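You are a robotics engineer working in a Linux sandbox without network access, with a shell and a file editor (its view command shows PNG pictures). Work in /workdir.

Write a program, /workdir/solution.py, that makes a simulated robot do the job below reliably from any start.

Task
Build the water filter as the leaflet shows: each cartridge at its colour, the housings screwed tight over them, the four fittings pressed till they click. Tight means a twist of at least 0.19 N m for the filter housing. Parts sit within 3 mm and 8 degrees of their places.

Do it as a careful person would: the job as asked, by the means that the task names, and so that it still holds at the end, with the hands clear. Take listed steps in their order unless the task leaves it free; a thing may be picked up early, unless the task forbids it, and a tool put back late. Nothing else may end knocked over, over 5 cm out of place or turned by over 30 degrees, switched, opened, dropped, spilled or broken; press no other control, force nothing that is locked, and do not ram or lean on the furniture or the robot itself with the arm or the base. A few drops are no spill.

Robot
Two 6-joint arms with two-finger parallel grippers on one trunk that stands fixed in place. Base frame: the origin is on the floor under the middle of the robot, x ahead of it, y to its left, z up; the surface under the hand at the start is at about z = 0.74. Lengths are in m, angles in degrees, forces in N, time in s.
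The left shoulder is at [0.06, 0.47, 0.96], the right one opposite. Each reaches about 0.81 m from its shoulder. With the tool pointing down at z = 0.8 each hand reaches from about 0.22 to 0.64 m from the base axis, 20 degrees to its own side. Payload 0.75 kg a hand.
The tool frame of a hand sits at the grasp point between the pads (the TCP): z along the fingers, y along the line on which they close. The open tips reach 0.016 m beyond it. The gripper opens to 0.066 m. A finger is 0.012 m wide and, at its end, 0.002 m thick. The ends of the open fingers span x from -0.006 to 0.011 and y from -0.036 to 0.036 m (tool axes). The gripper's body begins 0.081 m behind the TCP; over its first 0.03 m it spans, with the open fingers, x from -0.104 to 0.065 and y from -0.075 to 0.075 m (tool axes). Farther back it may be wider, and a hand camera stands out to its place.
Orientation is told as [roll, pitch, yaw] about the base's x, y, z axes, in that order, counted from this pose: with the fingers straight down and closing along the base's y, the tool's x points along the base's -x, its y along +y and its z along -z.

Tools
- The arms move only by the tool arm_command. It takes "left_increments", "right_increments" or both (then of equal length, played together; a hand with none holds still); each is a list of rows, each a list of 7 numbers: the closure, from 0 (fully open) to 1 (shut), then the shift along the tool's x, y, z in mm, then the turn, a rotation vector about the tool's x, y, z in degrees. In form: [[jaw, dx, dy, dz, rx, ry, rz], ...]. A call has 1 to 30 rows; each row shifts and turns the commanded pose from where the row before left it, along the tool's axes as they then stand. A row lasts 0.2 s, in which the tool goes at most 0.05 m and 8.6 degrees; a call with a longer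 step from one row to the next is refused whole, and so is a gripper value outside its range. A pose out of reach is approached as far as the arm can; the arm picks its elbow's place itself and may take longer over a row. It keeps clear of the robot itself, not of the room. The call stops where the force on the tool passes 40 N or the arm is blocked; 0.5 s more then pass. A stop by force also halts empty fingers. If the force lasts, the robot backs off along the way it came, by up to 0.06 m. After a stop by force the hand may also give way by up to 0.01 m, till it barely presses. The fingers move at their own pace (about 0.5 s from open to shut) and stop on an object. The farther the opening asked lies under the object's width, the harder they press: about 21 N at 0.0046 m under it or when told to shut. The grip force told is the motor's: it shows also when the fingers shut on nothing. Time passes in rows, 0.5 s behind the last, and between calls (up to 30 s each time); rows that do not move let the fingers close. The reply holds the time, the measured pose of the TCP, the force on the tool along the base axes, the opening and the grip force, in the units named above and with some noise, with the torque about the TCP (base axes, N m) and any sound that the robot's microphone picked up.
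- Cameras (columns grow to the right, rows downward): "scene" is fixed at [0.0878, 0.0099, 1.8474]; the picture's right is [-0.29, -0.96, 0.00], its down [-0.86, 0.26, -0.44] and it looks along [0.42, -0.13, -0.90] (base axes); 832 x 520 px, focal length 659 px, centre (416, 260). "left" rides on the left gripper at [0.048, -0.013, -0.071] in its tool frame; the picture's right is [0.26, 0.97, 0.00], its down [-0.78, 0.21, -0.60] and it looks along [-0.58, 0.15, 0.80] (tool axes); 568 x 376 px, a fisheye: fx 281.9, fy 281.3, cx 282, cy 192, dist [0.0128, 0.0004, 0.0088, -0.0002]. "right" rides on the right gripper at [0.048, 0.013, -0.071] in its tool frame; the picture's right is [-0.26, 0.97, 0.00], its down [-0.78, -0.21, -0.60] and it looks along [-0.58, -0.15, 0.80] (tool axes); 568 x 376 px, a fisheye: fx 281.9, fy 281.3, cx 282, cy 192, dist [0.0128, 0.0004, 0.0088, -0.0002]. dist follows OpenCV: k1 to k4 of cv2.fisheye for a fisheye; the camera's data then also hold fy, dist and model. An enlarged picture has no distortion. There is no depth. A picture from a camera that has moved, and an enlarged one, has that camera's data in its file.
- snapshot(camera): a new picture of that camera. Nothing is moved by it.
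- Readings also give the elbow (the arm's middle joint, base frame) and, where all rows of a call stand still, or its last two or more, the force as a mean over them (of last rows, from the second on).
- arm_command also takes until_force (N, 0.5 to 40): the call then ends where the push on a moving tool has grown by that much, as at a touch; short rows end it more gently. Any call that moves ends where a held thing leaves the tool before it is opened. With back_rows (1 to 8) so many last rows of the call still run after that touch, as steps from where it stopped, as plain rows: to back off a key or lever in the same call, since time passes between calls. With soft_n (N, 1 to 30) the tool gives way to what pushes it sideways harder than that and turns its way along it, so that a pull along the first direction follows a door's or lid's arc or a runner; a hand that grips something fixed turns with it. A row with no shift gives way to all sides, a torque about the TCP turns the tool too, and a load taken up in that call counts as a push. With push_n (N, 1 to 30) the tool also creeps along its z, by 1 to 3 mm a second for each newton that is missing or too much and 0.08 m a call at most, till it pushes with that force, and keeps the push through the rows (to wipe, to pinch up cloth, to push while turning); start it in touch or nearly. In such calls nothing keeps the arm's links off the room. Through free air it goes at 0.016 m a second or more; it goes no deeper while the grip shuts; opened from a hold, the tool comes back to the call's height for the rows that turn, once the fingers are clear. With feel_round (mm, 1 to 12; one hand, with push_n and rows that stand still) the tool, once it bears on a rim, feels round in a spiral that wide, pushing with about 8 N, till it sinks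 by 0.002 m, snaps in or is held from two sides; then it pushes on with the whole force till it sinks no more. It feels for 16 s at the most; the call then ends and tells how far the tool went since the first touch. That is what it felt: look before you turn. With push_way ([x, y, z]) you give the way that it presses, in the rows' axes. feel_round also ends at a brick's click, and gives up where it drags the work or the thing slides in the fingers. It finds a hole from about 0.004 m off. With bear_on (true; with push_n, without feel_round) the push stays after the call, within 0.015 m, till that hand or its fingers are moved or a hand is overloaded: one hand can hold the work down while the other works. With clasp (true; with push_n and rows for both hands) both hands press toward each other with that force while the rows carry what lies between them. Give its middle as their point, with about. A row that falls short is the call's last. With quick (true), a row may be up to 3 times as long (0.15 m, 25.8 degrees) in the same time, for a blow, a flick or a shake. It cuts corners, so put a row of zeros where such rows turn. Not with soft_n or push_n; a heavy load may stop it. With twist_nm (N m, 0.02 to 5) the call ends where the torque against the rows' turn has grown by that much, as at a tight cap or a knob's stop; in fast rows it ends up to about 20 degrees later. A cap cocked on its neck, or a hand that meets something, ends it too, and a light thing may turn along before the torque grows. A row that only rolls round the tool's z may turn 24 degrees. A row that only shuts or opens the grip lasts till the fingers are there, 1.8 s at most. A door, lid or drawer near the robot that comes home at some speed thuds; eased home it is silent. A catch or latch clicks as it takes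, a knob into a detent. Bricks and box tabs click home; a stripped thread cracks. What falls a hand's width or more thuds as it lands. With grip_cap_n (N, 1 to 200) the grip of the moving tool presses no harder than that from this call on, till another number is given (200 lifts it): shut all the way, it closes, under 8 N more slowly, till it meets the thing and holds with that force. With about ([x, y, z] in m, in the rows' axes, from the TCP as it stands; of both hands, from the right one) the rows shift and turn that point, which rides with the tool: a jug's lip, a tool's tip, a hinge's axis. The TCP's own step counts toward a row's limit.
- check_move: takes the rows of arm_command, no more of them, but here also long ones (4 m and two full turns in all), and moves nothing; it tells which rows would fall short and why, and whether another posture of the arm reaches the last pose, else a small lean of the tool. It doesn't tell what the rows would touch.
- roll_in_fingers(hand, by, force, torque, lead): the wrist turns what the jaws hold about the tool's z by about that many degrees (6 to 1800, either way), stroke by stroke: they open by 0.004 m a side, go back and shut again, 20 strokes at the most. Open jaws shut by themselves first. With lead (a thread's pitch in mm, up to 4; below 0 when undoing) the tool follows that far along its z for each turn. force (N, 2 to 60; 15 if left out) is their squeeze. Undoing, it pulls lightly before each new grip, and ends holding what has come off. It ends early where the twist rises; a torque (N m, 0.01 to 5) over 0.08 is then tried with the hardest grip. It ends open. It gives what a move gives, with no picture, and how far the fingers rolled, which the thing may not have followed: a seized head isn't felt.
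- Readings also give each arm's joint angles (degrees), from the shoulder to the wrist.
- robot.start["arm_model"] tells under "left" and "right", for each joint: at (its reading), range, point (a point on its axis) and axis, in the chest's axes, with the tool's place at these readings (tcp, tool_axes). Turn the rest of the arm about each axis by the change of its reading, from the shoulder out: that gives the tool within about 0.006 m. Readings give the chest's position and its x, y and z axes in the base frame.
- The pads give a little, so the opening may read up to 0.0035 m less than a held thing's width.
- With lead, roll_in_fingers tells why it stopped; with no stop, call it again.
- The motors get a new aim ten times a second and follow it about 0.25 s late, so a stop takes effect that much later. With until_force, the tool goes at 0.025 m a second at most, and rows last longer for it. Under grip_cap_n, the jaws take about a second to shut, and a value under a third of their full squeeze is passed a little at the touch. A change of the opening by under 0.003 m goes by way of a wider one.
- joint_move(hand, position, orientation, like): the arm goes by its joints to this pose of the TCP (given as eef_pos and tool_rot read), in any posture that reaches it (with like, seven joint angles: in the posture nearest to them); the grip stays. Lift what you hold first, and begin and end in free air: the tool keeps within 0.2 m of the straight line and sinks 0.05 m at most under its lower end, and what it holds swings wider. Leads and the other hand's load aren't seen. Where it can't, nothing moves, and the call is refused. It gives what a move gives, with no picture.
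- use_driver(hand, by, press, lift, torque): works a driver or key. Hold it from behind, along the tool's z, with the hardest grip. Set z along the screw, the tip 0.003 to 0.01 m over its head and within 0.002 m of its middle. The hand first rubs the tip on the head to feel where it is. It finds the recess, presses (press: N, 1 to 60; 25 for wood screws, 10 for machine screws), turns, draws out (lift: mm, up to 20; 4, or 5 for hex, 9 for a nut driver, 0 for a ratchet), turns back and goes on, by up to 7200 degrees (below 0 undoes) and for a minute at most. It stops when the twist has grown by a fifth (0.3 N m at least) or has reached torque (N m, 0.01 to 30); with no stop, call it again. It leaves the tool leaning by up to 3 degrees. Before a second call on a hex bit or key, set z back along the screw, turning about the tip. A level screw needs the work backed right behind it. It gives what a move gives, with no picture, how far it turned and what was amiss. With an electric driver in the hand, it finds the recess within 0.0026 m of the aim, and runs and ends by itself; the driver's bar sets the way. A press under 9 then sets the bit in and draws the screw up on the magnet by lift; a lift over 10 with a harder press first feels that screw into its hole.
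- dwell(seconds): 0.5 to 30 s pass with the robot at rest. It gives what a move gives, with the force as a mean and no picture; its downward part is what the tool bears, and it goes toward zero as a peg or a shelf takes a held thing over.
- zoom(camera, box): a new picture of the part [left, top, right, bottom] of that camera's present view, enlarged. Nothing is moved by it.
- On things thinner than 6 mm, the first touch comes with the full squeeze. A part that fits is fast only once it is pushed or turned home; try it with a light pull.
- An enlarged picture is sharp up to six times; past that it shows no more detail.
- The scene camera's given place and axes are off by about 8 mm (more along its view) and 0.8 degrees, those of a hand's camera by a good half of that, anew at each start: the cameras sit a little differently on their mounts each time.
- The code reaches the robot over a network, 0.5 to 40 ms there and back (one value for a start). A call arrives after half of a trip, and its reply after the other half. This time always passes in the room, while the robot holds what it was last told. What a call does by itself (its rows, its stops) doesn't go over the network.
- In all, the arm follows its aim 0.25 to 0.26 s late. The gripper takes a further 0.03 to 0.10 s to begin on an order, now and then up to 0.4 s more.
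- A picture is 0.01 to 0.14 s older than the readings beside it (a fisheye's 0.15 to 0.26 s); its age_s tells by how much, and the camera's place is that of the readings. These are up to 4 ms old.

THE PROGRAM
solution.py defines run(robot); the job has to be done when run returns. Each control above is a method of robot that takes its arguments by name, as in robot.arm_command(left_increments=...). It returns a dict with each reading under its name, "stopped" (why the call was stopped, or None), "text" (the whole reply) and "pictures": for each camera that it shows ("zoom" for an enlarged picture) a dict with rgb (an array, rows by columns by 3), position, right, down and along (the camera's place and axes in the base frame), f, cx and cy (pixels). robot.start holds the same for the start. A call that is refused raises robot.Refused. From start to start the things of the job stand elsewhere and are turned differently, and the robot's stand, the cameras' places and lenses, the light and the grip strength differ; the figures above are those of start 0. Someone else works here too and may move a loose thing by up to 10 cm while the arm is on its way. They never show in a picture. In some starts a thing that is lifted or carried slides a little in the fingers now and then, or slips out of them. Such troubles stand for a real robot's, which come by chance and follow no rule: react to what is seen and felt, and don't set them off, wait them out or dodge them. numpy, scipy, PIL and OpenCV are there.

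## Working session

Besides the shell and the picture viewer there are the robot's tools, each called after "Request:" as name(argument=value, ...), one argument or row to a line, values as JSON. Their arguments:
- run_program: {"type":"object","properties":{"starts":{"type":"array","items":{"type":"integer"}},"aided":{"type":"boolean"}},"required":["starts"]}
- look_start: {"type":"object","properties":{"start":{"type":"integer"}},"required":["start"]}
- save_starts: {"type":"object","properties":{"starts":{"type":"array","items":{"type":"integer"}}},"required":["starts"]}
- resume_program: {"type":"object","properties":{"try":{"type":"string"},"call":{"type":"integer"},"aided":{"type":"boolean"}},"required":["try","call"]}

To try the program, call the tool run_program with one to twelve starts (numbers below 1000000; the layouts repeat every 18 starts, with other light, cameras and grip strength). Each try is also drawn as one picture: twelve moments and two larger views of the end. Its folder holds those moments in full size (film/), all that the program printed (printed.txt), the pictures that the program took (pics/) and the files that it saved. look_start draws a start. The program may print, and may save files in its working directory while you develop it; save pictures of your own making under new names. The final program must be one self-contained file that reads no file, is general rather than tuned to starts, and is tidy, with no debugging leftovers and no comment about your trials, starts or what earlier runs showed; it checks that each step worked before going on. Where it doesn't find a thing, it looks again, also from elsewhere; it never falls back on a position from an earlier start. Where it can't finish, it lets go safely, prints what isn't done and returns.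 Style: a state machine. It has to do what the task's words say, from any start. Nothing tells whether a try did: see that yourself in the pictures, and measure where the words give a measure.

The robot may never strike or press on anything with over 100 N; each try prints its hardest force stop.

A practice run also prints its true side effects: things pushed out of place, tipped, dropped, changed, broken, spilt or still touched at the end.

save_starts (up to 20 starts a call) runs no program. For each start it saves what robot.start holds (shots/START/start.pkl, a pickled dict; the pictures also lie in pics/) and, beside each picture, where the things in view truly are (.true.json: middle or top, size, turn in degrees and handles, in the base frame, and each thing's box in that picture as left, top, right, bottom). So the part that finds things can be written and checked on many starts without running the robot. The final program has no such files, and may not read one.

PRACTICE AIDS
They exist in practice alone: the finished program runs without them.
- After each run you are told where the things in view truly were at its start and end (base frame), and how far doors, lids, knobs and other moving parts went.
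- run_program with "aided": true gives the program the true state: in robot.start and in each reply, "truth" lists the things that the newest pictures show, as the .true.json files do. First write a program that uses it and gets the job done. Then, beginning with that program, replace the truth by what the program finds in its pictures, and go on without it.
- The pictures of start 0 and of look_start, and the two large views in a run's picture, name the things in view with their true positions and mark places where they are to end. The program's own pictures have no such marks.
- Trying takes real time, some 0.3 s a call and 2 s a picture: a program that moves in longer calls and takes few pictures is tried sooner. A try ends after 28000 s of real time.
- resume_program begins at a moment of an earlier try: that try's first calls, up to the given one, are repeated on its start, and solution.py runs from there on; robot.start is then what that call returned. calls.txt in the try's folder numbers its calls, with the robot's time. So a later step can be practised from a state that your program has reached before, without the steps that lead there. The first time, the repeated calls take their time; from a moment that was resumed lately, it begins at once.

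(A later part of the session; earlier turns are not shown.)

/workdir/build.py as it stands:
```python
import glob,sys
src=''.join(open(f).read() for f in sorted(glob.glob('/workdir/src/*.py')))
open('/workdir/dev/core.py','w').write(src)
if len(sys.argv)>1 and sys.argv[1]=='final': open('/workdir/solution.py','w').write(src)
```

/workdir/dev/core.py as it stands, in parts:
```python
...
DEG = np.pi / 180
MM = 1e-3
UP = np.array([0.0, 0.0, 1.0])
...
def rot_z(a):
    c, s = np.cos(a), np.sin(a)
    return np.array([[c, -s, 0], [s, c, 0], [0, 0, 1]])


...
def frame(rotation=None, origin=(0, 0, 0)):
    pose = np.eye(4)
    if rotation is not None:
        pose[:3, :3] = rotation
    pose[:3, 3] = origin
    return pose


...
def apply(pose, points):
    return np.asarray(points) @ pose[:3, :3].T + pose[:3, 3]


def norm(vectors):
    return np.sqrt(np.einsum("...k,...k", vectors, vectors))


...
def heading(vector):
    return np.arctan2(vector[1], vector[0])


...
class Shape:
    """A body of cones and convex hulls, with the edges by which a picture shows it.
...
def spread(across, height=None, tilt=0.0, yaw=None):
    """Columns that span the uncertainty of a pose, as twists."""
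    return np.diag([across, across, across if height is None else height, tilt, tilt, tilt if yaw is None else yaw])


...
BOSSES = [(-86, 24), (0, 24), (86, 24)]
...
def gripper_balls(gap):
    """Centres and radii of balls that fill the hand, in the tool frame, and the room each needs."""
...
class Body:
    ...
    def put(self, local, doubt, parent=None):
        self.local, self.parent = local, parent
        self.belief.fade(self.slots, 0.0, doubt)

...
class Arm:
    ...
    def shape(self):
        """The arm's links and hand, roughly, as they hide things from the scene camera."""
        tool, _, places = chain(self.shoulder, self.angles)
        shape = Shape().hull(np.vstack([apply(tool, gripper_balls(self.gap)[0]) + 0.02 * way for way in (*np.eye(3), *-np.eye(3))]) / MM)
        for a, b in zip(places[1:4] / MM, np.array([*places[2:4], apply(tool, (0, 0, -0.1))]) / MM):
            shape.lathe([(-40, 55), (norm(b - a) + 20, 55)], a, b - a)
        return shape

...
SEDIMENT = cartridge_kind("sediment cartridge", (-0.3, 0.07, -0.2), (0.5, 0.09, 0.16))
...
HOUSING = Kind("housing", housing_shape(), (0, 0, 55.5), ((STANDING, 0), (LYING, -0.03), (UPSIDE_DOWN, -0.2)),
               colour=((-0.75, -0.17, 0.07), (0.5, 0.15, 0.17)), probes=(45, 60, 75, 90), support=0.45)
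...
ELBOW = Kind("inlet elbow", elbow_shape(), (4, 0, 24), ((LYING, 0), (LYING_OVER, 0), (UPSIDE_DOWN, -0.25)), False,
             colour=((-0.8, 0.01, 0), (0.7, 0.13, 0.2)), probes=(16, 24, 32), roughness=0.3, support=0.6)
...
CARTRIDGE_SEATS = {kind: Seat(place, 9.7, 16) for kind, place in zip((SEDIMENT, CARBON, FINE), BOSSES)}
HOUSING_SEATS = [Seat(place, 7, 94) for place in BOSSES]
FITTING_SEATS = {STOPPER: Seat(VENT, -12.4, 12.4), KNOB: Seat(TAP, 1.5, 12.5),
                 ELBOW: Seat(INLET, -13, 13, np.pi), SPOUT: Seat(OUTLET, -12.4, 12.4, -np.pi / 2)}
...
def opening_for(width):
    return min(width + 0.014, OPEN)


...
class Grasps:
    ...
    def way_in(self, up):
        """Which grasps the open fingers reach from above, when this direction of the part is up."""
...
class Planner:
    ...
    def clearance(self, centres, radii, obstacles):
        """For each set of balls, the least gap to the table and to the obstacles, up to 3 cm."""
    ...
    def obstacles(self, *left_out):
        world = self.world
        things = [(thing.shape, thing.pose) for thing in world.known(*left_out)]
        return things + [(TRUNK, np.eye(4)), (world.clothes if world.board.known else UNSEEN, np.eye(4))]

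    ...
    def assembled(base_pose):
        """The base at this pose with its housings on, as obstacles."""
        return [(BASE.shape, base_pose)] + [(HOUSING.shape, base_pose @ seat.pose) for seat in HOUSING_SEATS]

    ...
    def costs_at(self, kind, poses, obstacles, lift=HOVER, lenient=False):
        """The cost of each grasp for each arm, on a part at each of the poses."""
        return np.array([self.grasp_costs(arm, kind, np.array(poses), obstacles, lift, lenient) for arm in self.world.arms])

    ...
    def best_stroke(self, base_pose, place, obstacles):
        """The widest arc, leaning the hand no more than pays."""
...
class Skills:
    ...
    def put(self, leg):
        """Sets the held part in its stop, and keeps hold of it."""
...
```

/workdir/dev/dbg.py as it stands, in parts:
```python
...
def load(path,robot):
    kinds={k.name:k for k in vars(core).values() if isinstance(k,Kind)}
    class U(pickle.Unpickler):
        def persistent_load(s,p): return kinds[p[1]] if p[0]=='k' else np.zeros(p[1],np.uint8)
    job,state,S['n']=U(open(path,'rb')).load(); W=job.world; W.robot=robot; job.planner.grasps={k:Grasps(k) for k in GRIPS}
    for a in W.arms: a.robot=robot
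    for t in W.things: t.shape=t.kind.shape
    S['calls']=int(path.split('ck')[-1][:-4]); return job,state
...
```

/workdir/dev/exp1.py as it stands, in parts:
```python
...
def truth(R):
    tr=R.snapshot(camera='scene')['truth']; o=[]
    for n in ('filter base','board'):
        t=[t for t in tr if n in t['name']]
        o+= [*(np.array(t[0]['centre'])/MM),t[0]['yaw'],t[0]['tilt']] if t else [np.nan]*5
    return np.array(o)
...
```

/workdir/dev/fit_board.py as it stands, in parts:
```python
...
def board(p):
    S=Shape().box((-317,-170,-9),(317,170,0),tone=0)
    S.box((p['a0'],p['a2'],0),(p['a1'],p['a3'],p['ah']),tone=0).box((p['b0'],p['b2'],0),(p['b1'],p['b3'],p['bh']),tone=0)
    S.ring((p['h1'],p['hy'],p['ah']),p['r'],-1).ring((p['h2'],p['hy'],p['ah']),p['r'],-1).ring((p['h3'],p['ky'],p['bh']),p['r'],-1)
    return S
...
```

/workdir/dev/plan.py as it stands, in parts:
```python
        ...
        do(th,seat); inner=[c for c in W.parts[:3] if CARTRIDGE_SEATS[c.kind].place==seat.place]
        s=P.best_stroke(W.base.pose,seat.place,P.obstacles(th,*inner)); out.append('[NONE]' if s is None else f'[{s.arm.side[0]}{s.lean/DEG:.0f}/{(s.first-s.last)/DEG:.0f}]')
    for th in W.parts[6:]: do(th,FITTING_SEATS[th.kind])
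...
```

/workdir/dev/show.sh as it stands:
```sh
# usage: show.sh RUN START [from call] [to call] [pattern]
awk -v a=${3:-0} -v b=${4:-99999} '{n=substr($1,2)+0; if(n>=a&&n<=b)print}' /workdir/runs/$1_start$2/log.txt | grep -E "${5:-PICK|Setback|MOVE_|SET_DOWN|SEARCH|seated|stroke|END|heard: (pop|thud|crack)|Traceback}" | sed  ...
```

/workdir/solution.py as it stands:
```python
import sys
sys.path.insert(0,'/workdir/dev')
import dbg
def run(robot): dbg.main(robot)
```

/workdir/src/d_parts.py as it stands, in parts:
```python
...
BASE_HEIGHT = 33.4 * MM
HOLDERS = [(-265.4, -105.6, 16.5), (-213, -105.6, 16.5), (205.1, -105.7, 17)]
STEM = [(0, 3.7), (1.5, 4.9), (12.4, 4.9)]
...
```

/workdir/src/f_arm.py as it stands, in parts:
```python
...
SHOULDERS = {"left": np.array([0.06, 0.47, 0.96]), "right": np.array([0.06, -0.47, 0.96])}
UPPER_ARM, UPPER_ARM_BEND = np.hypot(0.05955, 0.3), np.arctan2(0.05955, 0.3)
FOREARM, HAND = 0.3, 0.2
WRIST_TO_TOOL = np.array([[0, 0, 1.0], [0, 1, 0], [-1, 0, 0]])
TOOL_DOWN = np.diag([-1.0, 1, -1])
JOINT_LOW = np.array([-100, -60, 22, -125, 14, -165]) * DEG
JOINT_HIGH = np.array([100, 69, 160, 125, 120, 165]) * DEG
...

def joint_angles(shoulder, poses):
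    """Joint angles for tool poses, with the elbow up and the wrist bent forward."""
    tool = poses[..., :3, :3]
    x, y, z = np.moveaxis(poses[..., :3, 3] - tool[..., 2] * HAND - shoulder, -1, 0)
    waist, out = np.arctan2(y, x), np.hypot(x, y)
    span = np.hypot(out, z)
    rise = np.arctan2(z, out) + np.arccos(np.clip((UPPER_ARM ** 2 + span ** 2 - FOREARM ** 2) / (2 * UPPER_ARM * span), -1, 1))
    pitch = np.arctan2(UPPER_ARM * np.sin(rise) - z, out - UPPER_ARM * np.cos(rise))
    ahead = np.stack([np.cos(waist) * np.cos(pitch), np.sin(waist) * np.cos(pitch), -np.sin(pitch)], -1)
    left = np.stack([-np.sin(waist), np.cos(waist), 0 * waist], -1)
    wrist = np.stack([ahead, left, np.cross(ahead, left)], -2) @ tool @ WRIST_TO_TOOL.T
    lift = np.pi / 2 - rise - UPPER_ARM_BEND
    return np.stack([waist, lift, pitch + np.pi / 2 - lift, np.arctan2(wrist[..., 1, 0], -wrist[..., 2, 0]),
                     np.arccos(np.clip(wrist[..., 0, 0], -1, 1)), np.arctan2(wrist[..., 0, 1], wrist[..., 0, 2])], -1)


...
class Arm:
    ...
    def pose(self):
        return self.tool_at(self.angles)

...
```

View /tmp/a.png

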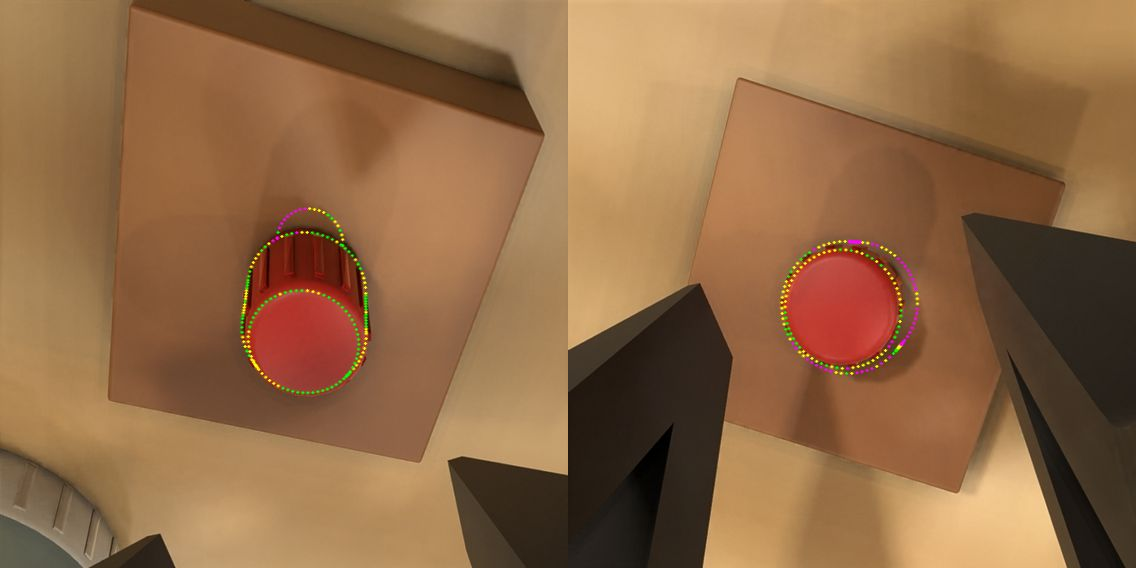

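```bash
cd /workdir; W=110 sh dev/show.sh 020 14 516 578 'swing|turn|grip|Setb|!!|stroke' | head -70
```

```text
[516 t655] stroke ('left', 46, 80)
[526 t681] grip 0 gap 0.0554 33.0 F [-5.7, 6.6, -1.8]
[527 t686] swing at -350 twist -0.12 F [-9.6 5. 0.1] err [-1. -0.7 4.8]
[528 t686] grip 0.066 gap 0.0663 0.1 F [-6.7, 3.9, 0.1]
[528 t686] turn 0+80 False
[529 t691] swing at -270 twist 0.03 F [-8.2 10. 0.7] err [-0.7 3. -4.5]
[532 t694] !! stopped in row 6 (left hand): the force on the tool passed its limit at 40 N (the readings are f
[533 t696] !! stopped in row 1 (left hand): the force on the tool passed its limit at 40 N (the readings are f
[533 t696] grip 0 gap 0.0259 0.2 F [-0.5, -1.8, 0.3]
[534 t696] grip 0.066 gap 0.0659 0.0 F [-1.9, 1.5, -1.4]
[535 t698] Setback: the fingers missed the housing.
[536 t698] stroke ('left', 46, 70)
[544 t708] grip 0 gap 0.0542 32.9 F [2.7, -1.8, -3.0]
[545 t713] swing at -345 twist -0.02 F [-9.5 5.9 0.8] err [ 1.7 -0.4 4.3]
[546 t714] grip 0.066 gap 0.0658 0.0 F [-8.1, 5.3, 0.3]
[546 t714] turn 80+70 False
[547 t718] swing at -275 twist 0.04 F [-7.7 9. 0. ] err [-0.4 0.2 -2.4]
[550 t721] grip 0 gap 0.0545 33.2 F [-4.8, 6.9, 3.3]
[551 t725] swing at -345 twist 0.29 F [-9.6 6.9 0.3] err [ 2. 3.8 -2.1]
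[552 t726] grip 0.066 gap 0.0662 0.1 F [0.0, 0.5, 1.4]
[552 t726] turn 150+70 False
[553 t730] swing at -275 twist 0.08 F [-6.6 9.8 0.3] err [-2.1 0.8 -2.6]
[556 t733] grip 0 gap 0.0541 33.0 F [-11.0, 13.6, 0.7]
[557 t737] swing at -345 twist 0.41 F [-8.8 5.5 -1.7] err [ 1.8 3.3 -2.4]
[558 t738] grip 0.066 gap 0.0661 0.0 F [3.5, -1.9, 2.5]
[558 t738] turn 220+70 True
[559 t742] swing at -275 twist 0.05 F [-7.4 10.8 0.2] err [-1.4 1.2 -1.8]
[563 t746] grip 0 gap 0.0541 33.2 F [-5.5, 8.2, 0.1]
[564 t747] swing at -280 twist 0.14 F [ 11.2 -12.6 -3.5] err [-0.4 3.2 -4.5]
[565 t748] swing at -293 twist 0.31 F [ 4.7 -7. -1.4] err [-0.3 4.4 -4.4]
[566 t749] swing at -298 twist 0.20 F [ 4.6 -6.1 -2.4] err [-0.3 4.7 -4.8]
[567 t750] swing at -303 twist 0.17 F [ 3.6 -3. -0.1] err [ 1. 4.9 -5. ]
[568 t752] swing at -308 twist 0.17 F [ 8.5 -6.9 -1.7] err [ 0.7 5.2 -5.1]
[569 t753] swing at -313 twist 0.23 F [ 2.2 -0.5 -8.6] err [ 1. 5.1 -5.1]
[570 t754] swing at -318 twist 0.29 F [ 1.3 0.4 -9.6] err [ 0.5 5.3 -5. ]
[571 t755] swing at -323 twist 0.35 F [-11.4 9.9 -1.9] err [ 0.2 5.1 -5.7]
[572 t756] swing at -328 twist 0.35 F [-12.7 12.2 0.4] err [ 1. 4.9 -5.9]
[573 t757] swing at -333 twist 0.35 F [-6.8 6. 0.2] err [ 1. 5.1 -5.6]
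[574 t758] swing at -338 twist 0.39 F [-6.9 5.8 -0.9] err [ 1.4 5.4 -5.7]
[575 t759] grip 0.066 gap 0.0661 0.1 F [-8.5, 6.3, 0.3]
[575 t759] turn 290+63 True
[576 t760] grip 0.066 gap 0.0661 0.1 F [-7.8, 5.9, 0.5]
```

```bash
cd /workdir; W=110 sh dev/show.sh 020 14 625 818 ' turn |Setb|!!|stroke' | head -70;  W=110 sh dev/show.sh 020 14 774 818 'swing|turn|grip|Setb|!!|stroke' | head -50
```

```text
[625 t824] stroke ('right', 38, 95)
[633 t838] turn 0+95 False
[640 t853] turn 95+95 False
[647 t868] turn 190+95 False
[654 t881] turn 285+95 False
[661 t896] turn 380+95 False
[668 t909] turn 475+95 False
[675 t924] turn 570+95 False
[682 t939] turn 665+95 False
[689 t954] turn 760+95 False
[697 t970] turn 855+95 False
[714 t992] turn 950+95 False
[726 t1008] turn 1045+46 True
[733 t1016] turn 1091+15 True
[774 t1060] stroke ('right', 30, 135)
[777 t1064] !! right hand out of reach, approached as far as the arm can: row 1 (row 1: the arm is stretched; 
[783 t1078] turn 0+135 False
[790 t1095] turn 135+135 True
[815 t1124] turn 270+119 True
[774 t1060] stroke ('right', 30, 135)
[777 t1064] !! right hand out of reach, approached as far as the arm can: row 1 (row 1: the arm is stretched; 
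[781 t1069] grip 0 gap 0.0548 32.8 F [-5.8, -1.5, 1.1]
[782 t1077] swing at -305 twist 0.36 F [-7.6 -6.9 -1. ] err [-0.9 2.8 0.4]
[783 t1078] grip 0.066 gap 0.0659 0.1 F [-9.7, -8.0, -0.4]
[783 t1078] turn 0+135 False
[784 t1083] swing at -170 twist 0.01 F [-11.8 -4.4 -1.2] err [2.5 1.5 8.1]
[788 t1087] grip 0 gap 0.0547 32.7 F [-10.0, -4.5, 1.2]
[789 t1094] swing at -305 twist 0.41 F [-7.5 -4.9 -2.4] err [-1.3 2.8 2.8]
[790 t1095] grip 0.066 gap 0.066 0.1 F [-6.2, -5.5, -0.1]
[790 t1095] turn 135+135 True
[791 t1100] swing at -170 twist 0.05 F [-11.2 -4. -1.1] err [1.9 0.4 9.1]
[795 t1104] grip 0 gap 0.0551 32.9 F [-9.7, -4.4, 0.2]
[796 t1106] swing at -175 twist 0.09 F [14.1 5.8 0.3] err [1.2 1.2 5.2]
[797 t1107] swing at -188 twist 0.11 F [15. 7.3 -2.1] err [0.6 0.9 5.2]
[798 t1108] swing at -201 twist 0.22 F [12.2 5.8 -2.5] err [0.3 0.9 4.9]
[799 t1109] swing at -206 twist 0.24 F [11.7 7.2 -1.8] err [0.1 0.9 4.9]
[800 t1110] swing at -211 twist 0.28 F [10.7 7.1 -2.8] err [-0.1 0.6 4.9]
[801 t1110] swing at -216 twist 0.12 F [11.4 7. -2.5] err [-0.3 0.8 4.8]
[802 t1112] swing at -229 twist 0.20 F [11.3 6.9 -2.3] err [-0.3 0.7 4.6]
[803 t1112] swing at -234 twist 0.17 F [1.4 0.6 8.7] err [0.1 1.1 4.6]
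[804 t1114] swing at -239 twist 0.23 F [2.7 2.4 7.5] err [0. 1.1 4.5]
[805 t1114] swing at -244 twist 0.19 F [-8.9 -3.9 -1.8] err [-0.5 1.1 4.6]
[806 t1115] swing at -249 twist 0.29 F [-7.8 -4.2 -0.4] err [-0.3 1.2 4.9]
[807 t1116] swing at -254 twist 0.29 F [-9.4 -5.8 0.5] err [-0.3 1. 4.5]
[808 t1117] swing at -259 twist 0.35 F [-4.7 -3.5 -1.5] err [-0.6 1. 4.8]
[809 t1118] swing at -264 twist 0.36 F [-3.2 -2.3 -2.7] err [-0.6 1. 4.6]
[810 t1119] swing at -269 twist 0.33 F [-7.1 -4.5 0.2] err [-0.3 1.3 4.4]
[811 t1120] swing at -274 twist 0.33 F [-7.1 -4. -0.8] err [-0.2 1.3 4.7]
[812 t1121] swing at -279 twist 0.29 F [-5. -4.8 -1.7] err [-0.4 1.5 4.7]
[813 t1122] swing at -284 twist 0.34 F [-6.4 -4.5 -2.6] err [-0.3 1.6 4.6]
[814 t1123] swing at -289 twist 0.48 F [-6.4 -4.6 -2. ] err [-0.2 1.8 4.6]
[815 t1124] grip 0.066 gap 0.0661 0.0 F [-7.4, -5.7, -0.9]
[815 t1124] turn 270+119 True
[816 t1124] grip 0.066 gap 0.0661 0.1 F [-7.4, -4.9, -0.2]
```

```bash
cd /workdir; sed -i 's/(-213, -105.6, 16.5)/(-205.4, -105.6, 16.5)/' src/d_parts.py; python3 - <<'E'
import json,glob,numpy as np
for n in range(18):
    t=json.load(open(f'shots/{n}/pics/000_scene.true.json')) if glob.glob(f'shots/{n}/pics/000_scene.true.json') else json.load(open(glob.glob(f'shots/{n}/**/*scene*.true.json',recursive=True)[0]))
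    if n==0: print(str(t)[:700])
    t=t if isinstance(t,list) else t['things']
    d={x['name']:x for x in t}
    if n==0: print(list(d))
E
cat dev/fake.py; cat dev/top.py
```

```text
{'time_s': 0.0, 'things': [{'name': 'filter base', 'centre': [0.417, -0.107, 0.778], 'size': [0.26, 0.124, 0.059], 'yaw': 19.0, 'tilt': 0, 'foot_top_z': [0.749, 0.808], 'box': [365, 281, 515, 446]}, {'name': 'sediment cartridge', 'centre': [0.359, 0.043, 0.795], 'size': [0.039, 0.039, 0.092], 'yaw': -155.0, 'tilt': 0, 'foot_top_z': [0.749, 0.841], 'box': [344, 394, 374, 432]}, {'name': 'carbon cartridge', 'centre': [0.497, 0.166, 0.795], 'size': [0.039, 0.039, 0.092], 'yaw': 13.0, 'tilt': 0, 'foot_top_z': [0.749, 0.841], 'box': [250, 335, 285, 375]}, {'name': 'fine cartridge', 'centre': [0.569, 0.124, 0.795], 'size': [0.039, 0.039, 0.092], 'yaw': 22.0, 'tilt': 0, 'foot_top_z': [0.749, 0.841]
['filter base', 'sediment cartridge', 'carbon cartridge', 'fine cartridge', 'filter housing', 'vent stopper', 'tap knob', 'inlet elbow', 'spout', 'folded teal t-shirt', 'red long-sleeved top', 'water filter parts board', 'yellow t-shirt']
from shapefit import *
import pickle,time,sys
np.set_printoptions(precision=2,suppress=True,linewidth=200)
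class Fake:
    def __init__(s,n):
        s.d=data.load(n); s.start=pickle.load(open(f'/workdir/shots/{n}/start.pkl','rb')); s.M=data.mosaic(s.d); s.n=0
        for h,sg in (('left',1),('right',-1)):
            s.start[h+'_eef_pos']=[.06+.28*np.cos(70*DEG),sg*(.47+.28*np.sin(70*DEG)),1.06]; s.start[h+'_tool_rot']=[0,0,sg*70]
    def zoom(s,camera,box):
        s.n+=1; L=s.d['scene']; k=832/(box[2]-box[0]); c=dict(L,f=L['f']*k,cx=(L['cx']-box[0])*k,cy=(L['cy']-box[1])*k); out=None
        for src in [s.M]+([z for t,z in s.d['zooms'] if norm(np.array([(416-z['cx'])/z['f']-(416-c['cx'])/c['f'],(260-z['cy'])/z['f']-(260-c['cy'])/c['f']]))<.12] if k>2.1 else []):
            r=c['f']/src['f']; A=np.array([[r,0,c['cx']-r*src['cx']+(r-1)/2],[0,r,c['cy']-r*src['cy']+(r-1)/2]])
            im=cv2.warpAffine(src['rgb'],A,(832,520),flags=cv2.INTER_CUBIC,borderMode=cv2.BORDER_REPLICATE); m=cv2.warpAffine(np.ones((src['rgb'].shape[:2]),np.uint8),A,(832,520),flags=cv2.INTER_NEAREST)>0
            if out is None: out=im
            else: out[m]=im[m]
        c['rgb']=out; return {'pictures':{'zoom':c}}
def check(W,truth):
    tb=[t for t in truth if t['name']=='filter base'][0]
    fix=frame(rot_z(tb['yaw']*DEG),[*tb['centre'][:2],.7824])@inverse(W.base.pose) if W.base.known else np.eye(4); out=[]
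    for th in W.things:
        if not th.known: out.append(th.kind.name+' MISSING'); continue
        if th not in W.parts: continue
        p=apply(fix,th.points); loc=th.shape.points; c=apply(fix@th.pose,(loc.min(0)+loc.max(0))/2)
        ts=[t for t in truth if th.kind.name in t['name']]
        if not ts: out.append(th.kind.name+' notruth'); continue
        t=min(ts,key=lambda t:norm(c-t['centre'])); e=norm(c-t['centre'])/MM; tilt=np.degrees(np.arccos(th.pose[2,2]))
        if e>10 or abs(tilt-t["tilt"])>10: out.append(f"{th.kind.name} e{e:.0f} tilt {tilt:.0f}/{t['tilt']}")
    return out
V=os.environ.get('V')
if __name__=='__main__':
    for n in map(int,sys.argv[1:]) if sys.argv[1:] else data.avail():
        R=Fake(n); W=World(R); t=time.time(); sup=[]
        orig=Fitter.refine
        def m(view,thing,effort=1,start=None,fitter=None,f=W.measure):
            def rf(self,*a): r=orig(self,*a); sup.append(round(r.support*100)); return r
            Fitter.refine=rf; r=f(view,thing,effort,start,fitter); Fitter.refine=orig; V and print(thing.kind.name,sup[-1],twist_between(camera_pose(W.lens),W.camera.pose,np.array([.5,-.1,.75]))*([1e3]*3+[57.3]*3)); return r
        W.measure=m; W.survey()
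        print(n,f'{time.time()-t:.0f}s z{R.n}',*sup,len(W.clothes.hulls),check(W,R.d['truth']),flush=True)
        W.robot=None; del W.measure
        for a in W.arms: a.robot=None
        pickle.dump(([(th.known,th.pose) for th in W.things],W.clothes),open(f'/workdir/dev/w{n}.pkl','wb'))
import data,pickle,sys,cv2,numpy as np
ims=[]
for n in map(int,sys.argv[1:]):
    c=pickle.load(open(f'/workdir/shots/{n}/start.pkl','rb'))['pictures']['scene']
    im=np.ascontiguousarray(data.ortho(c,(.52,-.12),-90,.76,.42,.6,.33))
    px=lambda x,y:(int((-(y+.12)+.42)*600),int((.33-(x-.52))*600))
    for sy in (.47,-.47):
        for r in (.6,.68): cv2.circle(im,px(.06,sy),int(r*600),(255,0,0) if r>.65 else (0,160,0),1)
    cv2.putText(im,str(n),(5,25),0,.9,(255,255,0),2); ims.append(im)
data.grid(ims,3)
```

```bash
cd /workdir; W=140 sh dev/show.sh 020 14 527 535 . ; python3 - <<'E'
import pickle
f=open('runs/020_start14/truth.pkl','rb')
try:
  while 1:
    c,t=pickle.load(f)
    if c in (517,524,530,533,535,543,549,555,562,576,577,625,735,776,787,794,817): print(c,[(x['centre'],x.get('yaw'),x.get('tilt')) for x in t if 'housing' in x['name'] or 'base' in x['name']])
except EOFError: pass
E
```

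```text
[527 t686] swing at -350 twist -0.12 F [-9.6 5. 0.1] err [-1. -0.7 4.8]
[528 t686] grip 0.066 gap 0.0663 0.1 F [-6.7, 3.9, 0.1]
[528 t686] turn 0+80 False
[529 t691] swing at -270 twist 0.03 F [-8.2 10. 0.7] err [-0.7 3. -4.5]
[530 t691] see#296 filter base False sup 0.42 n 168 st 3.3 [1.4 0.4 0.9] [ 0.3 -0.3 0.8]
[530 t691] see#297 filter base True sup 0.84 n 146 st 5.6 [ 3.9 -1.9 6.6] [ 0.2 -0.5 1.1]
[531 t693] line z 0.8987 err [ 0.8 -0.1 49.2] [-3. -2.3 -0.6] F [-17.5, 22.4, 5.0]
[532 t694] !! stopped in row 6 (left hand): the force on the tool passed its limit at 40 N (the readings are from after the 
[532 t694] line z 0.8987 err [-3.5 2.7 57.1] [-2.2 -1.4 -0.5] F [-12.8, 16.1, -4.6]
[533 t696] !! stopped in row 1 (left hand): the force on the tool passed its limit at 40 N (the readings are from after the 
[533 t696] grip 0 gap 0.0259 0.2 F [-0.5, -1.8, 0.3]
[534 t696] grip 0.066 gap 0.0659 0.0 F [-1.9, 1.5, -1.4]
[535 t698] line z 0.9921 err [-6.7 7.9 33.6] [-2.7 -2.5 -0.5] F [6.3, -7.5, 0.3]
[535 t698] Setback: the fingers missed the housing.
[535 t698] CHOOSE 
517 [([0.575, -0.07, 0.778], -90.0, 0), ([0.599, 0.016, 0.845], 160.0, 0), ([0.639, -0.346, 0.804], -69.0, 0), ([0.694, -0.22, 0.804], 87.0, 0)]
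524 [([0.575, -0.07, 0.778], -90.0, 0), ([0.599, 0.016, 0.845], 160.0, 0), ([0.639, -0.346, 0.804], -69.0, 0), ([0.694, -0.22, 0.804], 87.0, 0)]
530 [([0.574, -0.069, 0.778], -90.0, 0), ([0.598, 0.017, 0.845], 87.0, 0), ([0.639, -0.346, 0.804], -69.0, 0), ([0.694, -0.22, 0.804], 87.0, 0)]
533 [([0.574, -0.069, 0.778], -90.0, 0), ([0.598, 0.017, 0.845], 87.0, 0), ([0.639, -0.346, 0.804], -69.0, 0), ([0.694, -0.22, 0.804], 87.0, 0)]
535 [([0.574, -0.069, 0.778], -90.0, 0), ([0.598, 0.017, 0.845], 87.0, 0), ([0.639, -0.346, 0.804], -69.0, 0), ([0.694, -0.22, 0.804], 87.0, 0)]
543 [([0.574, -0.069, 0.778], -90.0, 0), ([0.598, 0.017, 0.845], 84.0, 0), ([0.639, -0.346, 0.804], -69.0, 0), ([0.694, -0.22, 0.804], 87.0, 0)]
549 [([0.575, -0.071, 0.778], -90.0, 0), ([0.598, 0.015, 0.845], 14.0, 0), ([0.639, -0.347, 0.804], -69.0, 0), ([0.694, -0.222, 0.804], 87.0, 0)]
555 [([0.576, -0.073, 0.778], -90.0, 0), ([0.6, 0.013, 0.844], -58.0, 0), ([0.639, -0.349, 0.804], -69.0, 0), ([0.694, -0.223, 0.804], 87.0, 0)]
562 [([0.577, -0.074, 0.778], -91.0, 0), ([0.602, 0.012, 0.844], -128.0, 0), ([0.639, -0.35, 0.804], -69.0, 0), ([0.694, -0.224, 0.804], 87.0, 0)]
576 [([0.578, -0.075, 0.778], -91.0, 0), ([0.604, 0.011, 0.843], 171.0, 0), ([0.639, -0.351, 0.804], -69.0, 0), ([0.694, -0.225, 0.804], 86.0, 0)]
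577 [([0.578, -0.075, 0.778], -91.0, 0), ([0.604, 0.011, 0.843], 171.0, 0), ([0.639, -0.351, 0.804], -69.0, 0), ([0.694, -0.225, 0.804], 86.0, 0)]
625 [([0.578, -0.075, 0.778], -91.0, 0), ([0.604, 0.011, 0.843], 171.0, 0), ([0.594, -0.072, 0.846], -19.0, 4), ([0.694, -0.225, 0.804], 86.0, 0)]
735 [([0.576, -0.078, 0.778], -92.0, 0), ([0.602, 0.007, 0.843], 171.0, 0), ([0.6, -0.078, 0.839], -39.0, 0), ([0.692, -0.226, 0.804], 86.0, 0)]
776 [([0.576, -0.078, 0.778], -92.0, 0), ([0.602, 0.007, 0.843], 171.0, 0), ([0.6, -0.078, 0.839], -39.0, 0), ([0.597, -0.164, 0.845], 73.0, 0)]
787 [([0.575, -0.078, 0.778], -92.0, 0), ([0.602, 0.007, 0.843], 171.0, 0), ([0.599, -0.079, 0.839], -39.0, 0), ([0.596, -0.165, 0.844], -62.0, 0)]
794 [([0.575, -0.078, 0.778], -92.0, 0), ([0.602, 0.007, 0.843], 171.0, 0), ([0.599, -0.079, 0.839], -39.0, 0), ([0.596, -0.165, 0.843], 165.0, 0)]
817 [([0.575, -0.078, 0.778], -92.0, 0), ([0.602, 0.007, 0.843], 170.0, 0), ([0.599, -0.079, 0.839], -39.0, 0), ([0.596, -0.165, 0.842], 46.0, 0)]
```

```bash
cd /workdir/dev; python3 - <<'E'
import pickle,numpy as np
np.set_printoptions(precision=1,suppress=True,linewidth=200)
f=open('../runs/020_start14/cmd.pkl','rb')
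try:
  while 1:
    c,side,aim,rd,prev,rest,known,F,T,held,fn=pickle.load(f)
    if 519<=c<=533 or 775<=c<=781: print(c,side,fn,'aim',np.degrees(aim),'rd',np.degrees(rd),known,F)
except EOFError: pass
E
cd ..; sed -n '529,533p' runs/020_start14/calls.txt | cut -c1-700; grep -m3 "out of reach" runs/020_start14/log.txt | cut -c1-260
```

```text
520 left follow aim [-49.7  58.7  29.8  35.6  59.7 -58.7] rd [-49.7  58.7  31.4  35.5  59.7 -59.2] True [-8.9, 10.4, -0.5]
522 left follow aim [-49.5  67.8  10.6  33.6  67.6 -52.3] rd [-49.6  62.1  21.9  34.2  63.1 -55.1] True [-7.9, 11.0, 1.1]
523 left follow aim [-49.5  64.3  25.6  36.6  59.1 -59.5] rd [-49.5  64.5  27.6  36.3  58.5 -59.7] True [3.1, -5.2, 1.2]
524 left follow aim [-49.5  61.2  24.5  36.7  59.7 -58.9] rd [-49.5  62.6  22.9  35.8  60.8 -57.6] True [-8.1, 9.5, -0.7]
525 left follow aim [-49.6  64.3  25.5  37.   59.2 -59.5] rd [-49.5  65.5  27.4  36.8  58.7 -60.1] True [6.6, -8.5, -1.0]
526 left grip aim [-49.6  64.3  25.5  37.   59.2 -59.5] rd [-49.6  64.9  28.5  36.6  58.4 -60.1] True [-5.7, 6.6, -1.8]
527 left follow aim [-30.7  61.5  29.5 -41.6  56.2  61.6] rd [-30.8  61.2  31.1 -41.6  55.8  61.8] True [-9.6, 5.0, 0.1]
528 left grip aim [-30.7  61.5  29.5 -41.6  56.2  61.6] rd [-30.8  62.3  31.3 -41.6  56.2  61.9] True [-6.7, 3.9, 0.1]
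529 left follow aim [-49.7  64.2  24.7  36.7  59.4 -59.6] rd [-49.4  63.2  28.7  36.5  57.9 -60. ] True [-8.2, 10.0, 0.7]
531 left follow aim [-50.   70.7  10.6  35.4  66.1 -55.3] rd [-49.7  62.   21.2  36.   61.9 -57.9] True [-17.5, 22.4, 5.0]
532 left follow aim [-49.8  61.3  20.5  35.3  64.1 -56.4] rd [-49.8  61.3  20.5  35.3  64.1 -56.4] False [-12.8, 16.1, -4.6]
533 left grip aim [-49.8  62.1  19.8  34.7  66.1 -54.9] rd [-49.8  62.1  19.8  34.7  66.1 -54.9] False [-0.5, -1.8, 0.3]
775 right follow aim [ 21.2  59.2  23.2  26.4  90.4 -72.7] rd [ 21.2  64.3  15.5  26.5  94.1 -71. ] True [-3.6, -1.0, 1.2]
777 right follow aim [ 21.1  64.7  14.7  26.6  94.5 -70.9] rd [ 21.1  64.7  14.7  26.6  94.5 -70.9] False [-3.7, -0.8, 1.2]
778 right follow aim [ 21.6  56.2  31.3  26.1  84.3 -76.4] rd [ 21.3  58.2  31.6  26.3  84.2 -76.3] False [14.8, 6.1, -0.8]
779 right follow aim [ 21.6  59.1  30.3  26.1  84.7 -76.4] rd [ 21.5  59.2  30.1  26.3  84.9 -76.5] False [-10.5, -3.9, -0.9]
780 right follow aim [ 21.3  59.2  31.2  26.   84.3 -76.1] rd [ 21.4  58.9  31.6  26.3  84.2 -76.4] False [-12.2, -5.6, -0.7]
781 right grip aim [ 21.3  59.2  31.2  26.   84.3 -76.1] rd [ 21.3  59.2  31.1  26.3  84.2 -75.9] False [-5.8, -1.5, 1.1]
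529 690.7 s arm_command
530 690.7 s zoom
531 692.6 s arm_command
532 694.4 s arm_command
533 695.6 s arm_command
[777 t1064]   !! right hand out of reach, approached as far as the arm can: row 1 (row 1: the arm is stretched; short by 0.011 m and 1.0 degrees) 
```

```bash
cd /workdir; python3 - <<'E'
import re
p='src/f_arm.py'; s=open(p).read()
s=s.replace("JOINT_LOW = np.array([-100, -60, 22, -125, 14, -165]) * DEG","JOINT_LOW = np.array([-100, -60, 31, -125, 14, -165]) * DEG")
s=s.replace("""    span = np.hypot(out, z)
    rise =""","""    span = np.hypot(out, z)
    out, z, span = (length * np.minimum(STRETCH / span, 1) for length in (out, z, span))
    rise =""")
s=s.replace("FOREARM, HAND = 0.3, 0.2\n","FOREARM, HAND = 0.3, 0.2\nSTRETCH = 0.6025        # from shoulder to wrist; beyond this the arm follows poorly\n")
open(p,'w').write(s)
E
grep -n "joint_angles(SHOULDERS" src/*.py; python3 build.py; cd dev; cat > t8.py <<'E'
from plan import *
import json
P=None
for n in map(int,sys.argv[1:]):
    W=load(0); T={x['name']:x for x in json.load(open(f'../shots/{n}/pics/000_scene.true.json'))['things']}
    if P is None: P=Planner(W)
    P.world=W; W.clothes=Shape()
    for t in W.things: t.known=False
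    b=T['filter base']; o=T['water filter parts board']; W.base.known=W.board.known=True
    for dx in (0,.04,.07,.10):
        W.base.put(frame(rot_z(b['yaw']*DEG),[b['centre'][0]-dx,b['centre'][1],.7824]),spread(0)); W.board.put(frame(rot_z(-np.pi/2),[o['centre'][0]-dx,o['centre'][1],.749]),spread(0))
        B=W.base.pose; out=[]; obs=P.obstacles(); allh=P.assembled(B)[1:]
        d=[min(norm((apply(B,s.pose[:3,3])-a.shoulder)[:2]) for a in W.arms) for s in HOUSING_SEATS]; done=[]
        for k in np.argsort(d)[::-1]:
            others=[allh[j] if j in done else (SEDIMENT.shape,B@list(CARTRIDGE_SEATS.values())[j].pose) for j in range(3) if j!=k]
            s=P.best_stroke(B,BOSSES[k],obs+others); c=P.costs_at(HOUSING,[B@HOUSING_SEATS[k].pose],obs+others,.119).min(); done.append(k)
            out.append(f'{d[k]:.2f}:{c:.1f}'+('[NONE]' if s is None else f'[{s.arm.side[0]}{s.lean/DEG:.0f}/{(s.first-s.last)/DEG:.0f}]'))
        for kind,seat in FITTING_SEATS.items(): out.append(f'{P.costs_at(kind,[B@seat.pose],obs+allh,.038).min():.1f}')
        print(n,dx,*out,flush=True)
        if max(d)<.57: break
E
(python3 t8.py 0 1 2 3 4 5 6 7 8 > /tmp/a.txt 2>&1 &  python3 t8.py 9 10 11 12 13 14 15 16 17 > /tmp/b.txt 2>&1; wait); cat /tmp/a.txt /tmp/b.txt
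```

```text
src/f_arm.py:99:        readings = joint_angles(SHOULDERS[self.side], read_pose)
0 0 0.60:0.0[r30/150] 0.52:0.0[r0/320] 0.45:0.0[r0/320] 0.1 0.1 0.2 0.2
0 0.04 0.57:0.0[r0/315] 0.49:0.0[r0/315] 0.42:0.0[r0/320] 0.1 0.1 0.2 0.2
1 0 0.55:0.0[r0/320] 0.49:0.0[r0/320] 0.43:0.0[r0/315] 0.1 0.1 0.1 0.2
2 0 0.66:0.2[r38/90] 0.61:0.0[r30/130] 0.57:0.0[r0/315] 0.1 0.0 0.2 0.1
2 0.04 0.63:0.1[r38/130] 0.57:0.0[r14/175] 0.53:0.0[r0/320] 0.1 0.1 0.1 0.1
2 0.07 0.60:0.0[r22/140] 0.55:0.0[r0/320] 0.51:0.0[r0/320] 0.1 0.1 0.1 0.2
2 0.1 0.57:0.0[r0/315] 0.52:0.0[r0/320] 0.48:0.0[r0/320] 0.1 0.1 0.1 0.2
3 0 0.76:0.7[r54/10] 0.72:0.3[r46/50] 0.63:0.0[l38/120] 0.0 0.1 0.1 0.6
3 0.04 0.73:0.5[r46/35] 0.69:0.1[r46/80] 0.61:0.0[l38/145] 0.0 0.0 0.1 0.2
3 0.07 0.70:0.3[r46/65] 0.67:0.1[l38/90] 0.59:0.0[l22/155] 0.0 0.0 0.1 0.1
3 0.1 0.68:0.1[r38/70] 0.64:0.0[l38/105] 0.57:0.0[l0/320] 0.0 0.0 0.1 0.1
4 0 0.50:0.0[r0/320] 0.42:0.0[r0/315] 0.33:0.0[r0/315] 0.0 0.0 0.2 0.2
5 0 0.62:0.0[r38/130] 0.57:0.0[r0/315] 0.52:0.0[r0/320] 0.3 0.1 inf 0.2
5 0.04 0.59:0.0[r30/155] 0.54:0.0[r0/320] 0.50:0.0[r0/320] 0.1 0.1 inf 0.2
5 0.07 0.57:0.0[r0/320] 0.52:0.0[r0/315] 0.48:0.0[r0/320] 0.1 0.1 inf 0.2
6 0 0.66:0.1[r38/95] 0.58:0.0[r22/160] 0.51:0.0[r0/320] 1.0 0.2 inf 0.1
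6 0.04 0.63:0.1[r38/125] 0.55:0.0[r0/315] 0.48:0.0[r0/315] 0.4 0.1 inf 0.1
6 0.07 0.60:0.0[r38/150] 0.53:0.0[r0/320] 0.45:0.0[r0/320] 0.3 0.1 inf 0.1
6 0.1 0.58:0.0[r14/165] 0.50:0.0[r0/315] 0.43:0.0[r0/320] 0.1 0.0 1.0 0.1
7 0 0.73:0.5[r46/30] 0.68:0.2[r38/75] 0.64:0.0[r38/105] 0.0 0.1 0.1 0.4
7 0.04 0.70:0.3[r46/70] 0.65:0.0[r38/105] 0.61:0.0[r30/135] 0.0 0.0 0.1 0.1
7 0.07 0.67:0.2[r38/80] 0.63:0.0[r30/115] 0.59:0.0[r22/150] 0.0 0.0 0.1 0.1
7 0.1 0.65:0.0[r38/105] 0.60:0.0[r30/140] 0.57:0.0[r0/320] 0.0 0.0 0.1 0.1
8 0 0.66:0.0[r38/100] 0.60:0.0[r30/140] 0.56:0.0[r0/320] 0.1 0.0 0.1 0.2
8 0.04 0.63:0.0[r38/125] 0.57:0.0[r0/315] 0.52:0.0[r0/320] 0.1 0.1 0.1 0.2
8 0.07 0.60:0.0[r30/140] 0.55:0.0[r0/320] 0.50:0.0[r0/315] 0.1 0.1 0.1 0.2
8 0.1 0.58:0.0[r14/150] 0.52:0.0[r0/320] 0.47:0.0[r0/320] 0.1 0.1 0.2 0.2
9 0 0.71:0.7[r46/45] 0.64:0.1[r38/115] 0.58:0.0[r14/170] inf 0.2 inf 0.2
9 0.04 0.68:0.1[r38/80] 0.61:0.0[r30/140] 0.54:0.0[r0/320] 1.1 0.1 inf 0.1
9 0.07 0.65:0.1[r38/105] 0.58:0.0[r14/155] 0.52:0.0[r0/320] 0.6 0.1 inf 0.1
9 0.1 0.63:0.1[r38/125] 0.56:0.0[r0/320] 0.50:0.0[r0/320] 0.2 0.1 inf 0.1
10 0 0.58:0.0[r14/150] 0.53:0.0[r0/320] 0.49:0.0[r0/320] 0.1 0.1 0.1 0.2
10 0.04 0.56:0.0[r0/320] 0.50:0.0[r0/320] 0.45:0.0[r0/320] 0.1 0.1 0.1 0.2
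11 0 0.56:0.0[r0/320] 0.50:0.0[r0/315] 0.44:0.0[r0/320] 0.1 0.1 0.2 0.2
12 0 0.59:0.0[r22/155] 0.51:0.0[r0/320] 0.43:0.0[r0/320] 0.1 0.1 0.2 0.2
12 0.04 0.56:0.0[r0/320] 0.48:0.0[r0/320] 0.41:0.0[r0/320] 0.1 0.1 0.2 0.2
13 0 0.67:0.1[r38/85] 0.61:0.0[r30/135] 0.55:0.0[r0/320] 0.4 0.1 inf 0.1
13 0.04 0.64:0.0[r38/115] 0.58:0.0[r22/170] 0.53:0.0[r0/320] 0.3 0.1 inf 0.1
13 0.07 0.61:0.0[r38/140] 0.56:0.0[r0/320] 0.51:0.0[r0/320] 0.1 0.1 inf 0.2
13 0.1 0.59:0.0[r30/155] 0.54:0.0[r0/320] 0.49:0.0[r0/320] 0.1 0.0 inf 0.2
14 0 0.70:0.2[l46/70] 0.67:0.1[r38/80] 0.62:0.0[r30/120] 0.1 0.0 0.1 0.2
14 0.04 0.67:0.1[l38/75] 0.64:0.1[r38/115] 0.59:0.0[r22/150] 0.1 0.0 0.1 0.2
14 0.07 0.65:0.0[l38/100] 0.62:0.0[r30/125] 0.56:0.0[r0/320] 0.1 0.1 0.1 0.2
14 0.1 0.63:0.0[l38/120] 0.59:0.0[r30/155] 0.54:0.0[r0/320] 0.1 0.1 0.1 0.2
15 0 0.64:0.1[r38/115] 0.57:0.0[r0/315] 0.51:0.0[r0/320] 0.1 0.1 0.2 0.2
15 0.04 0.61:0.0[r30/140] 0.54:0.0[r0/320] 0.49:0.0[r0/315] 0.1 0.1 0.2 0.2
15 0.07 0.58:0.0[r14/155] 0.52:0.0[r0/315] 0.47:0.0[r0/320] 0.1 0.1 0.2 0.2
15 0.1 0.56:0.0[r0/320] 0.50:0.0[r0/320] 0.45:0.0[r0/320] 0.1 0.1 0.2 0.2
Traceback (most recent call last):
  File "/workdir/dev/t8.py", line 9, in <module>
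    b=T['filter base']; o=T['water filter parts board']; W.base.known=W.board.known=True
                          ~^^^^^^^^^^^^^^^^^^^^^^^^^^^^
KeyError: 'water filter parts board'
```

```bash
cd /workdir; python3 - <<'E'
p='src/f_arm.py'; s=open(p).read()
s=s.replace('''def joint_angles(shoulder, poses):
    """Joint angles for tool poses, with the elbow up and the wrist bent forward."""''','''def joint_angles(shoulder, poses, stretch=STRETCH):
    """Joint angles for tool poses, with the elbow up, the wrist bent forward and no farther out than this."""''')
s=s.replace("np.minimum(STRETCH / span, 1)","np.minimum(stretch / span, 1)")
s=s.replace("readings = joint_angles(SHOULDERS[self.side], read_pose)","readings = joint_angles(SHOULDERS[self.side], read_pose, np.inf)")
open(p,'w').write(s)
E
python3 build.py; cd dev; cat > t9.py <<'E'
from plan import *
W=load(0); P=Planner(W); W.clothes=Shape()
for t in W.things: t.known=False
W.base.known=W.board.known=True
W.base.put(frame(rot_z(169*DEG),[.42,-.07,.7824]),spread(0)); W.board.put(frame(rot_z(-np.pi/2),[.46,-.07,.749]),spread(0))
B=W.base.pose; g=P.grasps[ELBOW]; pose=B@FITTING_SEATS[ELBOW].pose; obs=P.obstacles()+P.assembled(B)[1:]
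print(pose[:3,3], [ (w, (g.widths==w).sum(), (g.way_in(UP)&(g.widths==w)).sum()) for w in np.unique(g.widths)])
arm=W.arms[1]
for k in np.nonzero(g.way_in(UP))[0]:
    T=pose@g.poses[k]; q=joint_angles(arm.shoulder,T)
    if q[2]>31*DEG:
        c,r,room=gripper_balls(opening_for(g.widths[k])); print(g.widths[k],'lean %.0f az %.0f'%(np.degrees(np.arccos(-T[2,2])),heading(T[:3,2])/DEG),(q/DEG).round(),'clear %.1f'%(P.clearance(apply(T,c)[None],r+room,obs)[0]/MM))
E
python3 t9.py | head -40
```

```text
[ 0.53 -0.05  0.77] [(np.float64(0.018000000000000002), np.int64(162), np.int64(80)), (np.float64(0.034), np.int64(90), np.int64(34)), (np.float64(0.0389), np.int64(90), np.int64(0))]
0.018000000000000002 lean 34 az -26 [-52.  67.  31.  18.  52. -34.] clear -14.2
0.018000000000000002 lean 34 az -26 [-53.  65.  36.  19.  49. 145.] clear -22.1
0.018000000000000002 lean 43 az -11 [-56.  68.  33.  38.  52. -62.] clear -18.6
0.018000000000000002 lean 43 az -26 [-53.  60.  49.  33.  35. -49.] clear -20.7
0.018000000000000002 lean 43 az -26 [-54.  59.  52.  34.  34. 129.] clear -20.9
0.018000000000000002 lean 43 az -11 [-57.  67.  36.  39.  51. 116.] clear -35.4
0.018000000000000002 lean 51 az -11 [-58.  65.  44.  53.  45. -77.] clear -28.2
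0.018000000000000002 lean 51 az -26 [-54.  58.  59.  55.  27. -71.] clear -22.2
0.018000000000000002 lean 51 az -26 [-55.  58.  60.  57.  26. 107.] clear -21.7
0.018000000000000002 lean 51 az -11 [-58.  64.  46.  55.  44. 101.] clear -42.7
0.018000000000000002 lean 58 az -11 [-59.  64.  50.  68.  43. -92.] clear -35.3
0.018000000000000002 lean 58 az -26 [-55.  57.  64.  81.  25. -96.] clear -21.0
0.018000000000000002 lean 58 az -26 [-55.  57.  65.  83.  25.  81.] clear -22.0
0.018000000000000002 lean 58 az -11 [-59.  64.  51.  69.  43.  86.] clear -46.5
0.018000000000000002 lean 65 az -11 [ -60.   65.   53.   82.   44. -105.] clear -41.0
0.018000000000000002 lean 65 az -26 [ -56.   58.   68.  104.   28. -120.] clear -22.2
0.018000000000000002 lean 65 az -26 [-56.  59.  68. 106.  28.  58.] clear -20.3
0.018000000000000002 lean 65 az -11 [-60.  65.  54.  83.  44.  73.] clear -41.9
```

```bash
cd /workdir; ls runs/020_start9 | grep -v '^v\|^ck' ; ls runs/020_start9/film | head -20; python3 - <<'E'
import cv2,numpy as np,glob
a=cv2.imread(glob.glob('shots/9/pics/*scene.png')[0]); f=sorted(glob.glob('runs/020_start9/film/*'))
b=cv2.imread(f[0]); print(a.shape,b.shape)
b=cv2.resize(b,(int(b.shape[1]*520/b.shape[0]),520))
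cv2.imwrite('/tmp/a.png',np.hstack([a,b]))
E
```

```text
calls.txt
cmd.pkl
film
film.png
log.txt
pics
printed.txt
solution.py
truth.pkl
00_0s.png
01_43s.png
02_69s.png
03_113s.png
04_165s.png
05_235s.png
06_300s.png
07_412s.png
08_575s.png
09_751s.png
10_832s.png
11_928s.png
(520, 832, 3) (400, 640, 3)
```

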